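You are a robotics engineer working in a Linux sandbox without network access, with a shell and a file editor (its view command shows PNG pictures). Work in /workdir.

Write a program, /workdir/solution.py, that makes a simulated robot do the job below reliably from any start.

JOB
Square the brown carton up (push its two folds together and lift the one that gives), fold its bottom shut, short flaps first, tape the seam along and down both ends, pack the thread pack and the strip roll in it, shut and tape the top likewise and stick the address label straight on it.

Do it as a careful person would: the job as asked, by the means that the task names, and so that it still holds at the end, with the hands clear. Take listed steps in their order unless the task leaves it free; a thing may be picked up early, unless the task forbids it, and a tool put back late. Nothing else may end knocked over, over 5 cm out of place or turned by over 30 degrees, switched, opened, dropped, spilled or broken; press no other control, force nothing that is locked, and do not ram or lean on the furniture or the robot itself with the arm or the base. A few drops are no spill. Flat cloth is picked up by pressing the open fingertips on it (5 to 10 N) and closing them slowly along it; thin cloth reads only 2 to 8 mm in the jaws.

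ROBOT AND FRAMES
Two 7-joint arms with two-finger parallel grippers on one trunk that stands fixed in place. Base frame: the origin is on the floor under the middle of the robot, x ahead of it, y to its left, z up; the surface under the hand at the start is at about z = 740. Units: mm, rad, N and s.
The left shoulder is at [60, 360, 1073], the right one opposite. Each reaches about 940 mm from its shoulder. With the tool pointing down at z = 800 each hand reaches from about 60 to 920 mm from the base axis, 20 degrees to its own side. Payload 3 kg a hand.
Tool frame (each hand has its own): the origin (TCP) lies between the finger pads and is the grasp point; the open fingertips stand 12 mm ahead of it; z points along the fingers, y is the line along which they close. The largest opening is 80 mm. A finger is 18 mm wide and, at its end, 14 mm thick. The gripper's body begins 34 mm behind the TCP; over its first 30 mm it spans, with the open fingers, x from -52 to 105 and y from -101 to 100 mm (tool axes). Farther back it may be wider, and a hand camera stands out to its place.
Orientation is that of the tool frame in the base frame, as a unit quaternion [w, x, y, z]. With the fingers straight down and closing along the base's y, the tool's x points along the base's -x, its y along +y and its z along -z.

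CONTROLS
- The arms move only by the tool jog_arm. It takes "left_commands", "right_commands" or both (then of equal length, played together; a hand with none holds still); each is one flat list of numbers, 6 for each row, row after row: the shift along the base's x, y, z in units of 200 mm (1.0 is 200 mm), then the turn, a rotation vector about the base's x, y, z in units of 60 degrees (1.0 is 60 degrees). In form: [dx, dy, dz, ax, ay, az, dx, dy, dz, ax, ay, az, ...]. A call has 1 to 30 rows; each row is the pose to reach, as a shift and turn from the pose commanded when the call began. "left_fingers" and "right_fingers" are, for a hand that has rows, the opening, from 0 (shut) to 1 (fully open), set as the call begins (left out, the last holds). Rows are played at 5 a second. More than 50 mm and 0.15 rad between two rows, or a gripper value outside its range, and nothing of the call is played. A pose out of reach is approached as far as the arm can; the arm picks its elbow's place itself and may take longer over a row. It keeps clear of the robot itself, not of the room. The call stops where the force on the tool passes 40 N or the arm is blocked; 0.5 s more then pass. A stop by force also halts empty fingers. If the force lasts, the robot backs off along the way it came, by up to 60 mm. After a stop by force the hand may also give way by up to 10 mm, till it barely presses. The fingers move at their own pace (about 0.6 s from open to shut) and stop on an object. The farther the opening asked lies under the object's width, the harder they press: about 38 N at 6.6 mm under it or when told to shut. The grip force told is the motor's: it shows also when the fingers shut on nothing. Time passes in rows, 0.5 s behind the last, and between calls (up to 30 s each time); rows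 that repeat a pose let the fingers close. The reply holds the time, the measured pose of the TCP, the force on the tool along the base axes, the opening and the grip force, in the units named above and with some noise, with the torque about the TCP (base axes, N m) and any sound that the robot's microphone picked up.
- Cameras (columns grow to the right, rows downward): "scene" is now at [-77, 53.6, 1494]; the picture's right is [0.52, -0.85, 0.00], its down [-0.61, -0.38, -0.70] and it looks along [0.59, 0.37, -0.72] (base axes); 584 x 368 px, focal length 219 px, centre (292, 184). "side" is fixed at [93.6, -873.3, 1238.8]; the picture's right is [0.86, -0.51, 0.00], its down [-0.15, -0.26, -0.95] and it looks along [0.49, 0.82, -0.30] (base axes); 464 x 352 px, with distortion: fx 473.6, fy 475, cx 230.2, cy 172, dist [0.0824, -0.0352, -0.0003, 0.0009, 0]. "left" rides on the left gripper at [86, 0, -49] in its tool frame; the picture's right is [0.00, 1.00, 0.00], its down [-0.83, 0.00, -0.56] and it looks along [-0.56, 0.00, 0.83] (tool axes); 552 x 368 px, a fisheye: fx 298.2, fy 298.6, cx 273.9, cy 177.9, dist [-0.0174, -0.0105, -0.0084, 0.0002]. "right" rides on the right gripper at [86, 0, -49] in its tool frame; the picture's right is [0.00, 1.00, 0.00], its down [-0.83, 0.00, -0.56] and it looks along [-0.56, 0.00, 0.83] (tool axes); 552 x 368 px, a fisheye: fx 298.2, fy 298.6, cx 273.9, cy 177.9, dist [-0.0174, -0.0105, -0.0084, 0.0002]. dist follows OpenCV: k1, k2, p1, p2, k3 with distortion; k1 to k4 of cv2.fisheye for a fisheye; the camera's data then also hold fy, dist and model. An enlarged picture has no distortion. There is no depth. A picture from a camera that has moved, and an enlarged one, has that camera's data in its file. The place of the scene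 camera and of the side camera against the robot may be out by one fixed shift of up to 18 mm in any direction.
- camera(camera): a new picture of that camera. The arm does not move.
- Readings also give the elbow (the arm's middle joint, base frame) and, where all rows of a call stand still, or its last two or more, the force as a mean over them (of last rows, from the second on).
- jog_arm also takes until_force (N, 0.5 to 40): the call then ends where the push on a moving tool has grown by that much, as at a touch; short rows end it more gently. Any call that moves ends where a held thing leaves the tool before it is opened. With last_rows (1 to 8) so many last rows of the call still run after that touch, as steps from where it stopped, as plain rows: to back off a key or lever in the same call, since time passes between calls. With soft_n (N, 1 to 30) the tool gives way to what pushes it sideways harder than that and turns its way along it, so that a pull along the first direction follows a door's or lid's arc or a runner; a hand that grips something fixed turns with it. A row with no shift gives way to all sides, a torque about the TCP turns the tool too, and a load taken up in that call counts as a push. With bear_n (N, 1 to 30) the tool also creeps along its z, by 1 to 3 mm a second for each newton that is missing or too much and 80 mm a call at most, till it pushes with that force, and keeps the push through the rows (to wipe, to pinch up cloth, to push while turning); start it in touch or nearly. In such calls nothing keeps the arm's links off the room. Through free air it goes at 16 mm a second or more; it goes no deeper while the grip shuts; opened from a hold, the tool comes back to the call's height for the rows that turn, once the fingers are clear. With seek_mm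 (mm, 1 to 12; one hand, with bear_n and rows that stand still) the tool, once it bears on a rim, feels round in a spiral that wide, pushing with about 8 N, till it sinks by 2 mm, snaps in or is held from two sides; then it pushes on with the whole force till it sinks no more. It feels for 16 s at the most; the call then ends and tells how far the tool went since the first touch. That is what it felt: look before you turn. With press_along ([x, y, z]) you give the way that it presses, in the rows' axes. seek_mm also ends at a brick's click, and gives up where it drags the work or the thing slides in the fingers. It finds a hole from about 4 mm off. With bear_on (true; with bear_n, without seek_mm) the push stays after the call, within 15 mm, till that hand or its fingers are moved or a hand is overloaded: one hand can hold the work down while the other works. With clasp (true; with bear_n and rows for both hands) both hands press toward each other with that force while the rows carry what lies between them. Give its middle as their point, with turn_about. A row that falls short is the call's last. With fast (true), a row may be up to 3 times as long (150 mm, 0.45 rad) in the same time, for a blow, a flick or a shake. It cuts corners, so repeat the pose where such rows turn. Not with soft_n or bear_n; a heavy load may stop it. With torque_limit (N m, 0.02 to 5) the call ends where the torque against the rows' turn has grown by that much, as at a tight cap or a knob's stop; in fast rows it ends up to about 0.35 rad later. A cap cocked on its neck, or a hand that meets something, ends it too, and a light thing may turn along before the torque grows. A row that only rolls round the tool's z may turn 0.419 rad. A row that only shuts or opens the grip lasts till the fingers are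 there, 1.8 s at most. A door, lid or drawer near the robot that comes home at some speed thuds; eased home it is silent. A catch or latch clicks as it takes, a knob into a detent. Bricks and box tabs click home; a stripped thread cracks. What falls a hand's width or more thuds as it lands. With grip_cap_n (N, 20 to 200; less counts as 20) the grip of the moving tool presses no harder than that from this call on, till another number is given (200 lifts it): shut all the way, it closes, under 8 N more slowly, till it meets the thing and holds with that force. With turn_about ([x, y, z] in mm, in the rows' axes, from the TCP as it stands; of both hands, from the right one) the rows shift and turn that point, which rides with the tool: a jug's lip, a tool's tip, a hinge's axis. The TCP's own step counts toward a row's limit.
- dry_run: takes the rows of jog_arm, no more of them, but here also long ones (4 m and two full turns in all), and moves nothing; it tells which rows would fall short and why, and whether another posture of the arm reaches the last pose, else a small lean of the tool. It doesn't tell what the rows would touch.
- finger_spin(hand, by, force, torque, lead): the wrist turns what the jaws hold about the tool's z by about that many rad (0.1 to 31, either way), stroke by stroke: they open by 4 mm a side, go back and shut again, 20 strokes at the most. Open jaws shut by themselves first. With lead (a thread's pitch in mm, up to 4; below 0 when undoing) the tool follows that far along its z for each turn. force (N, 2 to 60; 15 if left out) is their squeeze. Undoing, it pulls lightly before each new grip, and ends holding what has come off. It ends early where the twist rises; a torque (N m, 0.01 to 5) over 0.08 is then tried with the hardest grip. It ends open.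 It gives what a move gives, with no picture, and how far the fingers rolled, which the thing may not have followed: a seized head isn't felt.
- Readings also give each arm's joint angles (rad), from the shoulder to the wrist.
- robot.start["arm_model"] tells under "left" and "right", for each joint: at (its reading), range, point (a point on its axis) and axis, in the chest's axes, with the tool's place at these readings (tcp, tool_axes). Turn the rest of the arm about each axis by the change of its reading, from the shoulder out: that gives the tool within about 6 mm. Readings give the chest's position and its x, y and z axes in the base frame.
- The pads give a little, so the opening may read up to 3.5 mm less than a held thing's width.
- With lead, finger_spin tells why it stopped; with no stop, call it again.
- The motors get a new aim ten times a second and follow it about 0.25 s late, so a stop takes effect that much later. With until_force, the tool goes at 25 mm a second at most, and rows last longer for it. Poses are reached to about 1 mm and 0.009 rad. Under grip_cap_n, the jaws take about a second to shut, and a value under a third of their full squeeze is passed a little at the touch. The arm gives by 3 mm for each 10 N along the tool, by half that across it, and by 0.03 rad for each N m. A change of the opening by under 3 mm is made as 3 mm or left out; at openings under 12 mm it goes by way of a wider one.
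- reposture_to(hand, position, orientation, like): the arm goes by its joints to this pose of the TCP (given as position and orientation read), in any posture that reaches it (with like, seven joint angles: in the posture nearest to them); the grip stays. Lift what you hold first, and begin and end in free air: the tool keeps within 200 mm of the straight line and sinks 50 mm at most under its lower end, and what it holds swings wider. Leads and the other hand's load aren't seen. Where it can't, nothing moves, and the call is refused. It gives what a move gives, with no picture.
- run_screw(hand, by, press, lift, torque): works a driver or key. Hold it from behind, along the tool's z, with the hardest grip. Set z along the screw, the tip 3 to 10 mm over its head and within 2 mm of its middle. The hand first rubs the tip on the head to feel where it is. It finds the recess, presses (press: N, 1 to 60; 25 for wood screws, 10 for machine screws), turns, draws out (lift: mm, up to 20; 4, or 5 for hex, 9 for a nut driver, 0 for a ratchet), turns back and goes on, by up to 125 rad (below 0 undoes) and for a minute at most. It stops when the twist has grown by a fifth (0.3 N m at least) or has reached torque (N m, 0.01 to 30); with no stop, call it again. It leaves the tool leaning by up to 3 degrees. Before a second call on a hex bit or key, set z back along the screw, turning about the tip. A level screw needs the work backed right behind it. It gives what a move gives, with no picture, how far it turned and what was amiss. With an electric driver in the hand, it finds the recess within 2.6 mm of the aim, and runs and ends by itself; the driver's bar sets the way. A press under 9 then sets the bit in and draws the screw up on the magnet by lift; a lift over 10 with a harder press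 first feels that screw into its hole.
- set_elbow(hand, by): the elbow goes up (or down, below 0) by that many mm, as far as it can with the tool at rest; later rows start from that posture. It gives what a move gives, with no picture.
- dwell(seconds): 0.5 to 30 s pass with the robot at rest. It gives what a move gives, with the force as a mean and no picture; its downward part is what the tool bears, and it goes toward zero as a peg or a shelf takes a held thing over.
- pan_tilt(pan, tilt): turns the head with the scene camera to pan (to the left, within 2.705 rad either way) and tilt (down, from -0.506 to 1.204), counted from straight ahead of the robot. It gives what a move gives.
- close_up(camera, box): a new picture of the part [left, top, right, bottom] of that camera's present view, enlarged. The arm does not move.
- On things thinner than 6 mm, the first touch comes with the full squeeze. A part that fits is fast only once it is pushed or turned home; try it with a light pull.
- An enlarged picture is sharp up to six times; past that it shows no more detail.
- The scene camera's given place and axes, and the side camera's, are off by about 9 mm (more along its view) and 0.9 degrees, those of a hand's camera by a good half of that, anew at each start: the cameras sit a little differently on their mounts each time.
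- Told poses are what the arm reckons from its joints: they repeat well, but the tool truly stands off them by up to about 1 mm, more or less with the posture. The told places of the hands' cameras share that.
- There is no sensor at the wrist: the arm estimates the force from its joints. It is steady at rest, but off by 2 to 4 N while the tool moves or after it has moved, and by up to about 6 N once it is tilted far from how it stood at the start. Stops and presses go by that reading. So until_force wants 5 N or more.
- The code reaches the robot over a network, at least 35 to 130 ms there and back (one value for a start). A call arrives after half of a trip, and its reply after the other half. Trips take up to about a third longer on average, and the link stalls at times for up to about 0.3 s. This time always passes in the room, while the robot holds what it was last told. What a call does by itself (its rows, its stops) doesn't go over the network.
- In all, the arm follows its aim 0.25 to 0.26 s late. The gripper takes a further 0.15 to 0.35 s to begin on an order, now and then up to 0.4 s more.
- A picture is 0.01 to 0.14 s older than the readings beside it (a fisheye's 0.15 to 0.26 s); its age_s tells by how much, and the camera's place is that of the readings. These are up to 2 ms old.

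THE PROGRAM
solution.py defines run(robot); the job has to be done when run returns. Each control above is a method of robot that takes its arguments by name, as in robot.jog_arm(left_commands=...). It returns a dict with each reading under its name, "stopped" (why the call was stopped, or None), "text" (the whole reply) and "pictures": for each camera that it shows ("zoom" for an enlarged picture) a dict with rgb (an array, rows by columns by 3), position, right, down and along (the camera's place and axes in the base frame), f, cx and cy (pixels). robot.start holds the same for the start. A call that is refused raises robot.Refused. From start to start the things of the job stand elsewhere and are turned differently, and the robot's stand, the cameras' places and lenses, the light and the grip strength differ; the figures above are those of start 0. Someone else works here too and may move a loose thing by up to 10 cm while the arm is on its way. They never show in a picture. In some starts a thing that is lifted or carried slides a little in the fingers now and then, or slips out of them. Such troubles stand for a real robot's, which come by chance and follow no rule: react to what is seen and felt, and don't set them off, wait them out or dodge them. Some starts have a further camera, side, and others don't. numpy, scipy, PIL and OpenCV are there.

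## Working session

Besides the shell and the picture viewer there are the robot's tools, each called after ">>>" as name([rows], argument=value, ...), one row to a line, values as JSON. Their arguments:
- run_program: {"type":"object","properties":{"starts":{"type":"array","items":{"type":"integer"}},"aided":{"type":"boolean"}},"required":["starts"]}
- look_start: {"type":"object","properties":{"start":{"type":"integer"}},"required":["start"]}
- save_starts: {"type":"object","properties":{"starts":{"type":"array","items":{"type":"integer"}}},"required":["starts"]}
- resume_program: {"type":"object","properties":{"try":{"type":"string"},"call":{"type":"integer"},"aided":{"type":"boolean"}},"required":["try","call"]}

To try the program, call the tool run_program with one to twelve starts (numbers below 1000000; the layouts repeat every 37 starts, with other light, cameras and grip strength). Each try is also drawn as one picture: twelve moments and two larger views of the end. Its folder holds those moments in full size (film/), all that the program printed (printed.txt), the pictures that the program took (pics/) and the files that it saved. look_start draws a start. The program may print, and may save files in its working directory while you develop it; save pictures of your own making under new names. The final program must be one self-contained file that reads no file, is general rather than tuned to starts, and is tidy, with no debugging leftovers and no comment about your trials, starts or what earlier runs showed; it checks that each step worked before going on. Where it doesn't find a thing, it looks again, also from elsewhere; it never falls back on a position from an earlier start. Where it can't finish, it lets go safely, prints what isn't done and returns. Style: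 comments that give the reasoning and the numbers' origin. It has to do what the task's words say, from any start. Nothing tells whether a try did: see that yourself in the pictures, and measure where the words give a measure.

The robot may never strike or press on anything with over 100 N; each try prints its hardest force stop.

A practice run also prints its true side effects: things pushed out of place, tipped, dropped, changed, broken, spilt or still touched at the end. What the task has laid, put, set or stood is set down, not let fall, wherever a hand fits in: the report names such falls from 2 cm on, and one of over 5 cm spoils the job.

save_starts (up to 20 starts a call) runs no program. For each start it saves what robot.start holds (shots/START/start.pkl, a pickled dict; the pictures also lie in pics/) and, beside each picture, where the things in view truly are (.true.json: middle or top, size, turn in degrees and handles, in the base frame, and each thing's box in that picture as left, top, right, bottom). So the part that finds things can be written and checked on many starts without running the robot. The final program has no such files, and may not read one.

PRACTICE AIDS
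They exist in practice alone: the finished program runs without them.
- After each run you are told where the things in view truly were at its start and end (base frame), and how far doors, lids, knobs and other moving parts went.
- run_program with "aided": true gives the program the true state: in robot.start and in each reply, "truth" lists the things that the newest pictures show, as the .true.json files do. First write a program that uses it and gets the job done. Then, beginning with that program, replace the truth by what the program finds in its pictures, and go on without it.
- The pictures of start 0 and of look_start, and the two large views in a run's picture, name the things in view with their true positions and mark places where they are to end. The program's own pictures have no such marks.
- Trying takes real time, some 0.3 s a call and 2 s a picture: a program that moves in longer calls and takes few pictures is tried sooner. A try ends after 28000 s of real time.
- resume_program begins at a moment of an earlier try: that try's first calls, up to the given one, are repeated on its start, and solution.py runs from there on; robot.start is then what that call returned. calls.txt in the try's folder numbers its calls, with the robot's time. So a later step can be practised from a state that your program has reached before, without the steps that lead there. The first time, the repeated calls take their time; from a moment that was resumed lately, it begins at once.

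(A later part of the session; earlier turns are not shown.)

```bash
cd /workdir; ls; ls src dev; wc src/*.py; ls runs | tail -5
```

```text
dev
pics
runs
shots
solution.py
src
start0
dev:
__pycache__
cam.py
ed.py
ex.py
film.sh
fitnull.py
hook.py
kin.py
last.sh
layouts.py
lg.py
lib0.py
loop_gun.py
m.png
m2.png
mk.py
mont.py
off.py
opt.py
p.sh
sim.py
srch.py
steps.py
summ.py
t1.py
t2.py
t3.py
t4.py
t5.py
t6.py
vt.py

src:
a_geom.py
b_vision.py
c_things.py
d_arms.py
e_plan.py
f_job.py
   59   213  1486 src/a_geom.py
  204  1274  9901 src/b_vision.py
   84   849  5467 src/c_things.py
  249  1755 12919 src/d_arms.py
   41   214  1651 src/e_plan.py
  952  6168 52367 src/f_job.py
 1589 10473 83791 total
090_start25
090_start26
090_start27
090_start29
090_start32
```

```bash
cd /workdir; sed -n 1,420p src/f_job.py
```

```text
# ---------------------------------------------------------------- the job

BOTH = (LEFT, RIGHT)
GOODS = (PACK, ROLL)
LEFT_YAWS = range(-180, 91, 15)     # as the left wrist can turn
PLAY = 18       # the jaws open this much wider than the thing
GUN_READY = gun_pose(vec(100, -250, 980), -25)      # upright beside the work place
FINGER_ROOM = block((-24, 24), (-55, 55), (0,))


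class Job:
    def __init__(self, robot):
        self.arms = Arms(robot)
        self.cameras = {name: Camera() for name in ("scene", *BOTH)}
        self.where = {}         # thing: where it was last seen
        self.lie = {thing: thing.lies[0] for thing in THINGS}
        self.fallen = {FALLEN_GUN}      # things that have slipped out, and so may lie otherwise
        self.held = {}          # hand: thing
        self.bench = None       # the work place
        self.carton = None      # the opened carton's place
        self.wall = None        # y of the wall on the left
        self.packed = None      # where in the carton the last packed thing lies
        self.home = {}          # thing: its place, and the hand's position and yaw, to put it back

    def steps(self):
        return [("draw the flat carton to the work place", self.lay_out),
                ("square the carton up", self.square_up),
                ("stand it bottom up", self.stand_up),
                ("fold the bottom's short flaps", self.fold_bottom_ends),
                ("fold the bottom's long flaps", self.fold_bottom_sides),
                ("tape the bottom", lambda: self.seal(ON_FLAPS)),
                ("turn the carton upright", self.turn_over),
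                ("spread the top's long flaps", self.spread),
                ("pack the thread pack", lambda: self.pack(PACK)),
                ("pack the strip roll", lambda: self.pack(ROLL)),
                ("fold the top shut", self.fold_top),
                ("tape the top", lambda: self.seal(ON_BOTTOM)),
                ("stick the label on", self.label)]

    # ------------------------------------------------------------ finding things

    def view(self, name):
        self.arms.call("dwell", seconds=0.5)        # a picture may be 0.26 s old
        picture = self.arms.call("camera", camera=name)["pictures"][name]
        return View(picture, self.cameras[name], self.arms.opening(name) if name in BOTH else None)

    def lift_clear(self, hands):
        """Up to where a swing passes over all that is on the table."""
        self.arms.rise(hands, 860 if self.carton is None else 975)

    def rest(self, hands=BOTH):
        """Out of the other hand's way, and of the head's view of the table."""
        self.lift_clear(hands)
        for hand in hands:
            self.arms.hover(hand, vec(400, 360 * dict(SIDES)[hand], 1080))

    def lies(self, thing):
        return thing.lies if thing in self.fallen else thing.lies[:1]

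    def outline_of(self, thing):
        return footprint(self.lie[thing].solids, [self.where[thing]])

    def survey(self, things, again=False):
        """Rough places from the head, whose mount may put them 60 mm out; asked again, from the hands too."""
        self.arms.call("pan_tilt", pan=0.1 * again, tilt=0.85)
        self.rest()
        views = [self.view("scene")]
        if again:
            self.arms.move(pair((vec(560, 280, 1180), down())))
            views += [self.view(hand) for hand in BOTH]
        for thing in things:
            middle, reach = ((660, 190), (340, 340)) if thing.hand == LEFT else ((620, -280), (380, 230))
            place, mark = max((search(v, thing.colour, lie.solids, vec(*middle), vec(*reach), lie.yaws, lie.plate)
                               for v in views for lie in self.lies(thing)), key=lambda found: found[1])
            if mark > 0.3:
                self.where[thing] = place
            dbg(self, "survey", thing.name, place, mark)

    def spot(self, thing, reach=130):
        """The thing's place in a new picture of its hand, near where it was last seen, or None."""
        view = self.view(thing.hand)

        def match(lie):
            place = self.where[thing]
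            for span in (reach, 20) if reach else ():
                place, mark = search(view, thing.colour, lie.solids, place, span, lie.yaws, lie.plate)
                if mark < 0.25:
                    return -1, None, lie
            if lie.plate is None:
                place, mark = fit([view], thing.colour, rigid(lie.solids), place, (20, 20, 10), (10, 6, 4, 4))
            return mark, place, lie

        share, place, lie = max(map(match, self.lies(thing) if reach else [self.lie[thing]]), key=lambda found: found[0])
        if share < (0.4 if view.camera.mount.any() else 0):        # till the mount is known, no outline fits well
            return None
        self.lie[thing] = lie
        if thing is FLAT:
            # The slots between the upper layer's flaps, 30 left of the middle, tell which way round it lies.
            slots = [block(np.r_[-105:-55:5, 60:110:5], (y - 6, y - 3, y, y + 3, y + 6), (750,)) for y in (30, -30)]
            light = [sample(view.light, view.pixels(placed(s, place))[None]).reshape(-1, 5) for s in slots]
            depth = [np.mean(rows.max(1) - rows.min(1)) for rows in light]
            place[2] = wrap(place[2] + 180 * (depth[1] > depth[0]) + 45) - 45
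        self.where[thing] = place
        return place

    def find(self, thing):
        """Looks at the thing from above till it is seen in the middle of the hand's picture."""
        for attempt in range(6):
            if thing not in self.where:
                self.survey([thing], again=attempt > 1)
                continue
            guess = self.where[thing]
            self.lift_clear([thing.hand])
            self.arms.hover(thing.hand, vec(min(guess[0] - thing.back, 780), guess[1], thing.look_height))
            self.arms.grip(thing.hand, 80)
            place = self.spot(thing)
            if place is None:
                del self.where[thing]
            elif np.linalg.norm((place - guess)[:2]) < 35:
                return place
        raise Trouble(f"the {thing.name} isn't to be seen")

    def still_at(self, thing, place, tolerance):
        seen = self.spot(thing, reach=0)
        return seen is not None and np.linalg.norm((seen - place)[:2]) < tolerance

    def overview(self):
        """Looks over the table from high up. Gives its bare cells, and where its front edge and the wall are."""
        self.lift_clear([LEFT])
        self.arms.hover(LEFT, vec(380, 250, 1230))
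        view = self.view(LEFT)
        red, blue, light, seen = view.from_above(
            np.dstack([view.red, view.blue, view.light, view.usable]), CELLS, TABLE).transpose(2, 0, 1)
        xs, ys, seen = CELLS[:, 0, 0], CELLS[0, :, 1], seen > 0.99
        # Shadows on the table are down to -0.45 in light and -0.12 in blue; the floor is darker still.
        bare = seen & (np.abs(red) < 0.12) & (np.abs(blue) < 0.19) & (light > -0.65) & (light < 0.33)
        floor = (seen & (light < -0.7))[:, np.abs(ys - 100) < 150].mean(1) > 0.6
        # The wall is less blue than the table, and dark at its foot.
        across = np.median((blue + 0.3 * light)[np.abs(xs - 600) < 200], axis=0)
        fall = (across[:-3] - across[3:]) * (ys[:-3] > 480)
        return cv2.medianBlur(np.uint8(bare), 3) > 0, xs[floor & (xs < 400)].max(initial=0), ys[fall.argmax() + 1]

    def calibrate(self, flat):
        """Each hand sees the flat carton from three sides; only the true mounts make all six views agree."""
        views = []
        for hand, side in SIDES:
            self.arms.grip(hand, 80)
            for yaw in (0, -50 * side, -100 * side):
                self.arms.hover(hand, placed(vec(-FLAT.back, 0, FLAT.look_height), (*flat[:2], yaw)), yaw)
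                views.append(self.view(hand))
            self.rest([hand])

        def shape(numbers):
            self.cameras[LEFT].mount, self.cameras[RIGHT].mount = numbers[3:9], numbers[9:]
            return rigid(FLAT.solids)(numbers[:3])

        before = np.r_[flat, self.cameras[LEFT].mount, self.cameras[RIGHT].mount]
        numbers, share = fit(views, brown, shape, before, (15, 15, 4, *(5, 5, 10, 0.6, 0.6, 0.6) * 2))
        shape(numbers if share > 0.6 else before)
        if share > 0.6:
            self.where[FLAT] = numbers[:3]
        return share > 0.6

    def measure(self, top, shape, guess, doubt):
        """Both hands look at the carton from either side, and its place is fitted along with the further
        numbers of shape(place, numbers), which are returned."""
        poses = pair((vec(0, 114, top + 230), down(-90)))
        self.arms.rise(BOTH, top + 130)
        for hand, side in SIDES:
            self.arms.hover(hand, placed(poses[hand][0] + 40 * side * Y, (*self.carton[:2], 0)), -90 * side)
        for attempt in range(2):
            self.arms.move(poses, at=(*self.carton[:2], 25 * attempt), fingers=80)
            views, place = [self.view(hand) for hand in BOTH], self.carton
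            if attempt:     # it isn't where it was left
                place, _ = search(views[0], brown, shape((0, 0, 0), guess), place, 120, place[2] + np.arange(-30, 31, 5))
            numbers, share = fit(views, card, lambda n: shape(n[:3], n[3:]), (*place, *guess), (15, 15, 8, *doubt))
            if share > 0.6:
                self.carton = numbers[:3]
                return numbers[3:]
        raise Trouble("the carton doesn't look as it should")

    def measure_flaps(self, middle, short, long, hidden=False):
        """The angles of the two short and the two long flaps on top, which should be about as given."""
        return self.measure(middle + LONG_HINGE + FLAP, lambda place, flaps: standing(middle, place, flaps),
                            (short, short, long, long), (1, 1, 15, 15) if hidden else (15,) * 4)

    def measure_shut(self, middle):
        self.measure(middle + LONG_HINGE + FLAP, lambda place, _: standing(middle, place, [90] * 4), (), ())

    # ------------------------------------------------------------ picking and placing

    def room(self, thing):
        """Each cell's distance from what is in the way of the fingers, and of the hand's body."""
        low = footprint(FEEDER, [self.where[LABEL]]) if LABEL in self.where else footprint([], [])
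        for other in GOODS:
            if other is not thing and other in self.where:
                low |= self.outline_of(other)
        high = CELLS[..., 1] > self.wall
        if self.carton is not None:
            high |= footprint([block((-108, 108), (-135, 135), (0,))], [self.carton])
        return distance(low), distance(high)

    def roomiest(self, thing, spots, opening):
        """Of these places (x, y, yaw) for the left hand, the one with most room, and whether it fits there."""
        def gaps(spot):
            return [min(room[footprint(part, [spot])].min(), enough) for room, part, enough in parts]

        parts = list(zip(self.room(thing), hand_solids(opening), (12, 20)))
        best = max(spots, key=lambda spot: sum(gaps(spot)) - abs(spot[2] + 15) / 40)
        return best, min(gaps(best)) > 0

    def grip_on(self, thing, place):
        """The hand's place for gripping it, and whether there is room for that."""
        lie = self.lie[thing]
        if thing is GUN:
            return place, True
        yaws = [yaw for yaw in place[2] + np.arange(-360, 361, 180) if -185 < yaw < 95] if len(lie.yaws) > 1 else LEFT_YAWS
        # The pack is gripped 15 off its middle, so that it reaches under the far short flap.
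        return self.roomiest(thing, [(*placed(-15 * (thing is PACK) * X, (*place[:2], yaw))[:2], yaw) for yaw in yaws],
                             lie.width + PLAY)

    def draw_out(self, thing, place):
        """It has been moved too near something else, so the shut fingers press on it with 7 N and draw it away."""
        arms, solids, room = self.arms, self.lie[thing].solids, np.minimum(*self.room(thing))
        goal = max((place + 40 * vec(cos(a), sin(a), 0) for a in range(0, 360, 30)),
                   key=lambda p: room[footprint(solids, [p])].min())
        (x, y, yaw), _ = self.roomiest(thing, [(*place[:2], yaw) for yaw in LEFT_YAWS], 0)
        height = max(s[:, 2].max() for s in solids) + 9.5
        arms.hover(LEFT, vec(x, y, height + 180), yaw)
        arms.go(LEFT, (vec(x, y, height + 25), None), fingers=0)
        arms.go(LEFT, (vec(x, y, height), None), (vec(*goal[:2], height), None), step=5)
        self.where[thing] = goal

    def take(self, thing):
        """Picks it up and holds it 25 over the table. It may be moved while the hand is on its way, so
        the hand looks again just over it, and the jaws must read the right width."""
        arms, hand = self.arms, thing.hand
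        for attempt in range(8):
            if thing is GUN and GUN in self.fallen:
                self.right_gun()
            place = self.find(thing)
            (x, y, yaw), fits = self.grip_on(thing, place)
            if not fits and attempt < 4:
                dbg(self, "DRAW", thing.name, place)
                self.draw_out(thing, place)
                continue
            position, width = vec(x, y, self.lie[thing].grip), self.lie[thing].width
            arms.hover(hand, position + 190 * Z, yaw)
            arms.go(hand, (position + 55 * Z, None), fingers=width + PLAY)
            if not self.still_at(thing, place, 6 + attempt / 2):
                continue
            if arms.go(hand, (position, None), step=8, until_force=10):
                continue
            # The goods are light and soft; the gun needs all the grip there is.
            if abs(arms.grip(hand, 0, grip_cap_n=200 if thing is GUN else 20) - width) < 3:
                self.held[hand] = thing
                if thing is not GUN or GUN not in self.home:
                    self.home[thing] = place, position, yaw
                if self.carry(hand, (position + 25 * Z, None), step=8):
                    return place, position, yaw
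            arms.grip(hand, 80)
        raise Trouble(f"the {thing.name} can't be picked up")

    def keeps(self, hand, motion):
        """Moves with the held thing. False if it has slipped out."""
        thing = self.held[hand]
        least = self.lie[thing].width - 6
        try:
            motion()
        except Trouble:
            if self.arms.grip(hand, 0) > least:
                raise
        if self.arms.opening(hand) > least:
            return True
        del self.held[hand]
        self.fallen.add(thing)
        self.where[thing] = vec(*self.arms.pose(hand)[0][:2], 0)
        return False

    def carry(self, hand, *poses, **options):
        return self.keeps(hand, lambda: self.arms.go(hand, *poses, **options))

    def carry_over(self, hand, position, yaw):
        return self.keeps(hand, lambda: self.arms.hover(hand, position, yaw))

    def set_down(self, hand):
        """Lowers the held thing onto the table and lets go. False if it slipped out before."""
        arms, lie = self.arms, self.lie[self.held[hand]]
        below = vec(*arms.aim[hand][0][:2], lie.grip)
        done = (self.carry(hand, (below + 20 * Z, None), step=25)
                and self.carry(hand, (below - 2 * Z, None), step=4, until_force=6))
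        if done:
            del self.held[hand]
            arms.grip(hand, lie.width + PLAY)
        arms.rise([hand], lie.grip + 60)
        return done

    def put_back(self, hand):
        """Brings the held thing to where it came from, picking it up again if it slips out on the way."""
        thing = self.held[hand]
        for _ in range(4):
            place, position, yaw = self.home[thing]
            if thing is GUN:
                over = self.carry(hand, *gun_route(self.where[GUN], place))
            else:
                over = (self.carry(hand, (vec(*self.arms.aim[hand][0][:2], 990), None), step=25)
                        and self.carry_over(hand, position + 200 * Z, yaw))
            if over and self.set_down(hand):
                self.where[thing] = place
                return
            self.take(thing)
        raise Trouble(f"the {thing.name} keeps slipping out")

    def clear(self, zones):
        """Sets goods that lie in the first of the zones aside, out of all the zones if there is room."""
        moved = False
        for thing in GOODS:
            for _ in range(3):
                if not (self.outline_of(thing) & zones[0]).any():
                    break
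                target = self.free_place(thing, self.overview()[0], zones)
                if target is None:
                    break
                place, position, yaw = self.take(thing)
                spin = wrap(target[2] + 45, 180) - 45 - yaw
                end = placed(position - vec(*place[:2], 0), (*target[:2], spin))
                if self.carry(LEFT, (position + 190 * Z, None), step=25) and self.carry_over(LEFT, end + 190 * Z, yaw + spin):
                    self.set_down(LEFT)
                    self.where[thing] = vec(*target[:2], wrap(place[2] + spin, 180))
                self.find(thing)
                moved = True
        return moved

    def free_place(self, thing, bare, zones):
        """The nearest bare place out of the zones, with room for the fingers around it."""
        here = self.where[thing]
        taken = ~(bare | (distance(self.outline_of(thing)) < 30)) | footprint(FEEDER, [self.where[LABEL]])
        for other in GOODS:
            if other is not thing:
                taken |= self.outline_of(other) | footprint([FINGER_ROOM], [self.where[other]])
        for count in range(len(zones), 0, -1):
            options = []
            for yaw in (0, -45, 45, -90):
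                own = footprint(self.lie[thing].solids, [(*CELLS[20, 20], yaw)])[:41, :41]
                gripped = own | footprint([FINGER_ROOM], [(*CELLS[20, 20], yaw)])[:41, :41]
                blocked = (cv2.dilate(np.uint8(distance(taken) < 12), np.uint8(gripped))
                           | cv2.dilate(np.uint8(distance(np.any(zones[:count], axis=0)) < 8), np.uint8(own))) > 0
                blocked |= (CELLS[..., 1] > self.wall - 125) | (CELLS[..., 1] < self.bench[1]) | (CELLS[..., 0] > 820)
                cost = np.linalg.norm(CELLS - here[:2], axis=2) + abs(yaw) / 3 + 1e6 * blocked
                if not blocked.all():
                    options.append((cost.min(), (*CELLS[np.unravel_index(cost.argmin(), cost.shape)], yaw)))
            if options:
                return vec(*min(options)[1])
        return None

    # ------------------------------------------------------------ the flat carton

    def lay_out(self):
        """Draws the flat carton to where both hands get all round it, moving goods that are in the way."""
        arms = self.arms
        self.survey(THINGS)
        for hand in BOTH:
            self.view(hand)     # from rest a hand sees mostly table, which gives its camera's tint
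        if not any(self.calibrate(self.find(FLAT)) for _ in range(3)):
            raise Trouble("the hands' pictures of the flat carton don't agree")
        _, edge, self.wall = self.overview()
        dbg(self, "edge", edge, "wall", self.wall)
        # Near enough for both hands to get behind it, and all on the table; squaring leaves it 70 to the right.
        self.bench = vec(max(450, edge + 125), 60, 0)
        goal = self.bench + (0, 45, 0)
        # Where the left hand works low down, and where the carton's flaps would be in the way of picking.
        work = footprint([block((-300, 125), (-300, 310), (0,)), block((-300, 45), (0, 400), (0,)),
                          block((-300, 175), (-300, 180), (0,))], [self.bench])
        gun = self.find(GUN)
        self.rest([RIGHT])
        obstacles = footprint(GUN_BODY, [gun]) | footprint(FEEDER, [self.find(LABEL)])
        for thing in GOODS:
            self.find(thing)
        for _ in range(14):
            flat = self.find(FLAT)
            if np.linalg.norm((flat - goal)[:2]) < 10 and abs(flat[2]) < 3:
                self.clear([work])
                if self.calibrate(flat):
                    return
                continue
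            route = drag_route(flat, goal, obstacles)
            if self.clear([distance(footprint(FLAT.solids, along(route))) < 12, work]):
                flat = route[0] = self.find(FLAT)
            # The wrists turn along with it, so at most by 40 degrees a stroke.
            self.drag(route[:3] + [vec(*goal[:2], flat[2] - np.clip(flat[2], -40, 40))])
        raise Trouble("the flat carton doesn't follow the fingers")

    def drag(self, route):
        """Both hands aim 5 into the flat carton, which is some 12 N each, and draw it along the route."""
        arms, twist = self.arms, route[0][2] + (route[-1][2] - route[0][2]) / 2

        def pressing(place, height):
            poses = pair((vec(0, 70, height), down(-90)))
            return {hand: arms.absolute(pose, (*place[:2], place[2] - twist), None) for hand, pose in poses.items()}

        for hand, side in SIDES:
            arms.hover(hand, pressing(route[0], 1000)[hand][0] + 80 * side * Y, route[0][2] - twist - 90 * side)
        arms.move(pressing(route[0], 900), pressing(route[0], 780), fingers=50)
        arms.move(pressing(route[0], 769), step=6)
        arms.move(pressing(route[0], 759), step=2)      # slowly: the table under it doesn't give
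        for start, end in zip(route, route[1:]):
            change = end - start
            count = int(np.ceil(max(np.linalg.norm(change[:2]) / 80, abs(change[2]) / 14)))
            for k in range(count):
                arms.tuck()
                arms.move(pressing(start + change * (k + 1) / count, 759), step=20, turn=4)
        arms.shift(BOTH, 30 * Z, step=15)
        arms.move({hand: (arms.aim[hand][0] + vec(0, 60 * side, 70), None) for hand, side in SIDES})
        self.rest()
        self.where[FLAT] = route[-1]

    def measure_walls(self, angle):
        return self.measure(887, lambda place, n: tube(place, n[0]), [angle], [15])[0]
```

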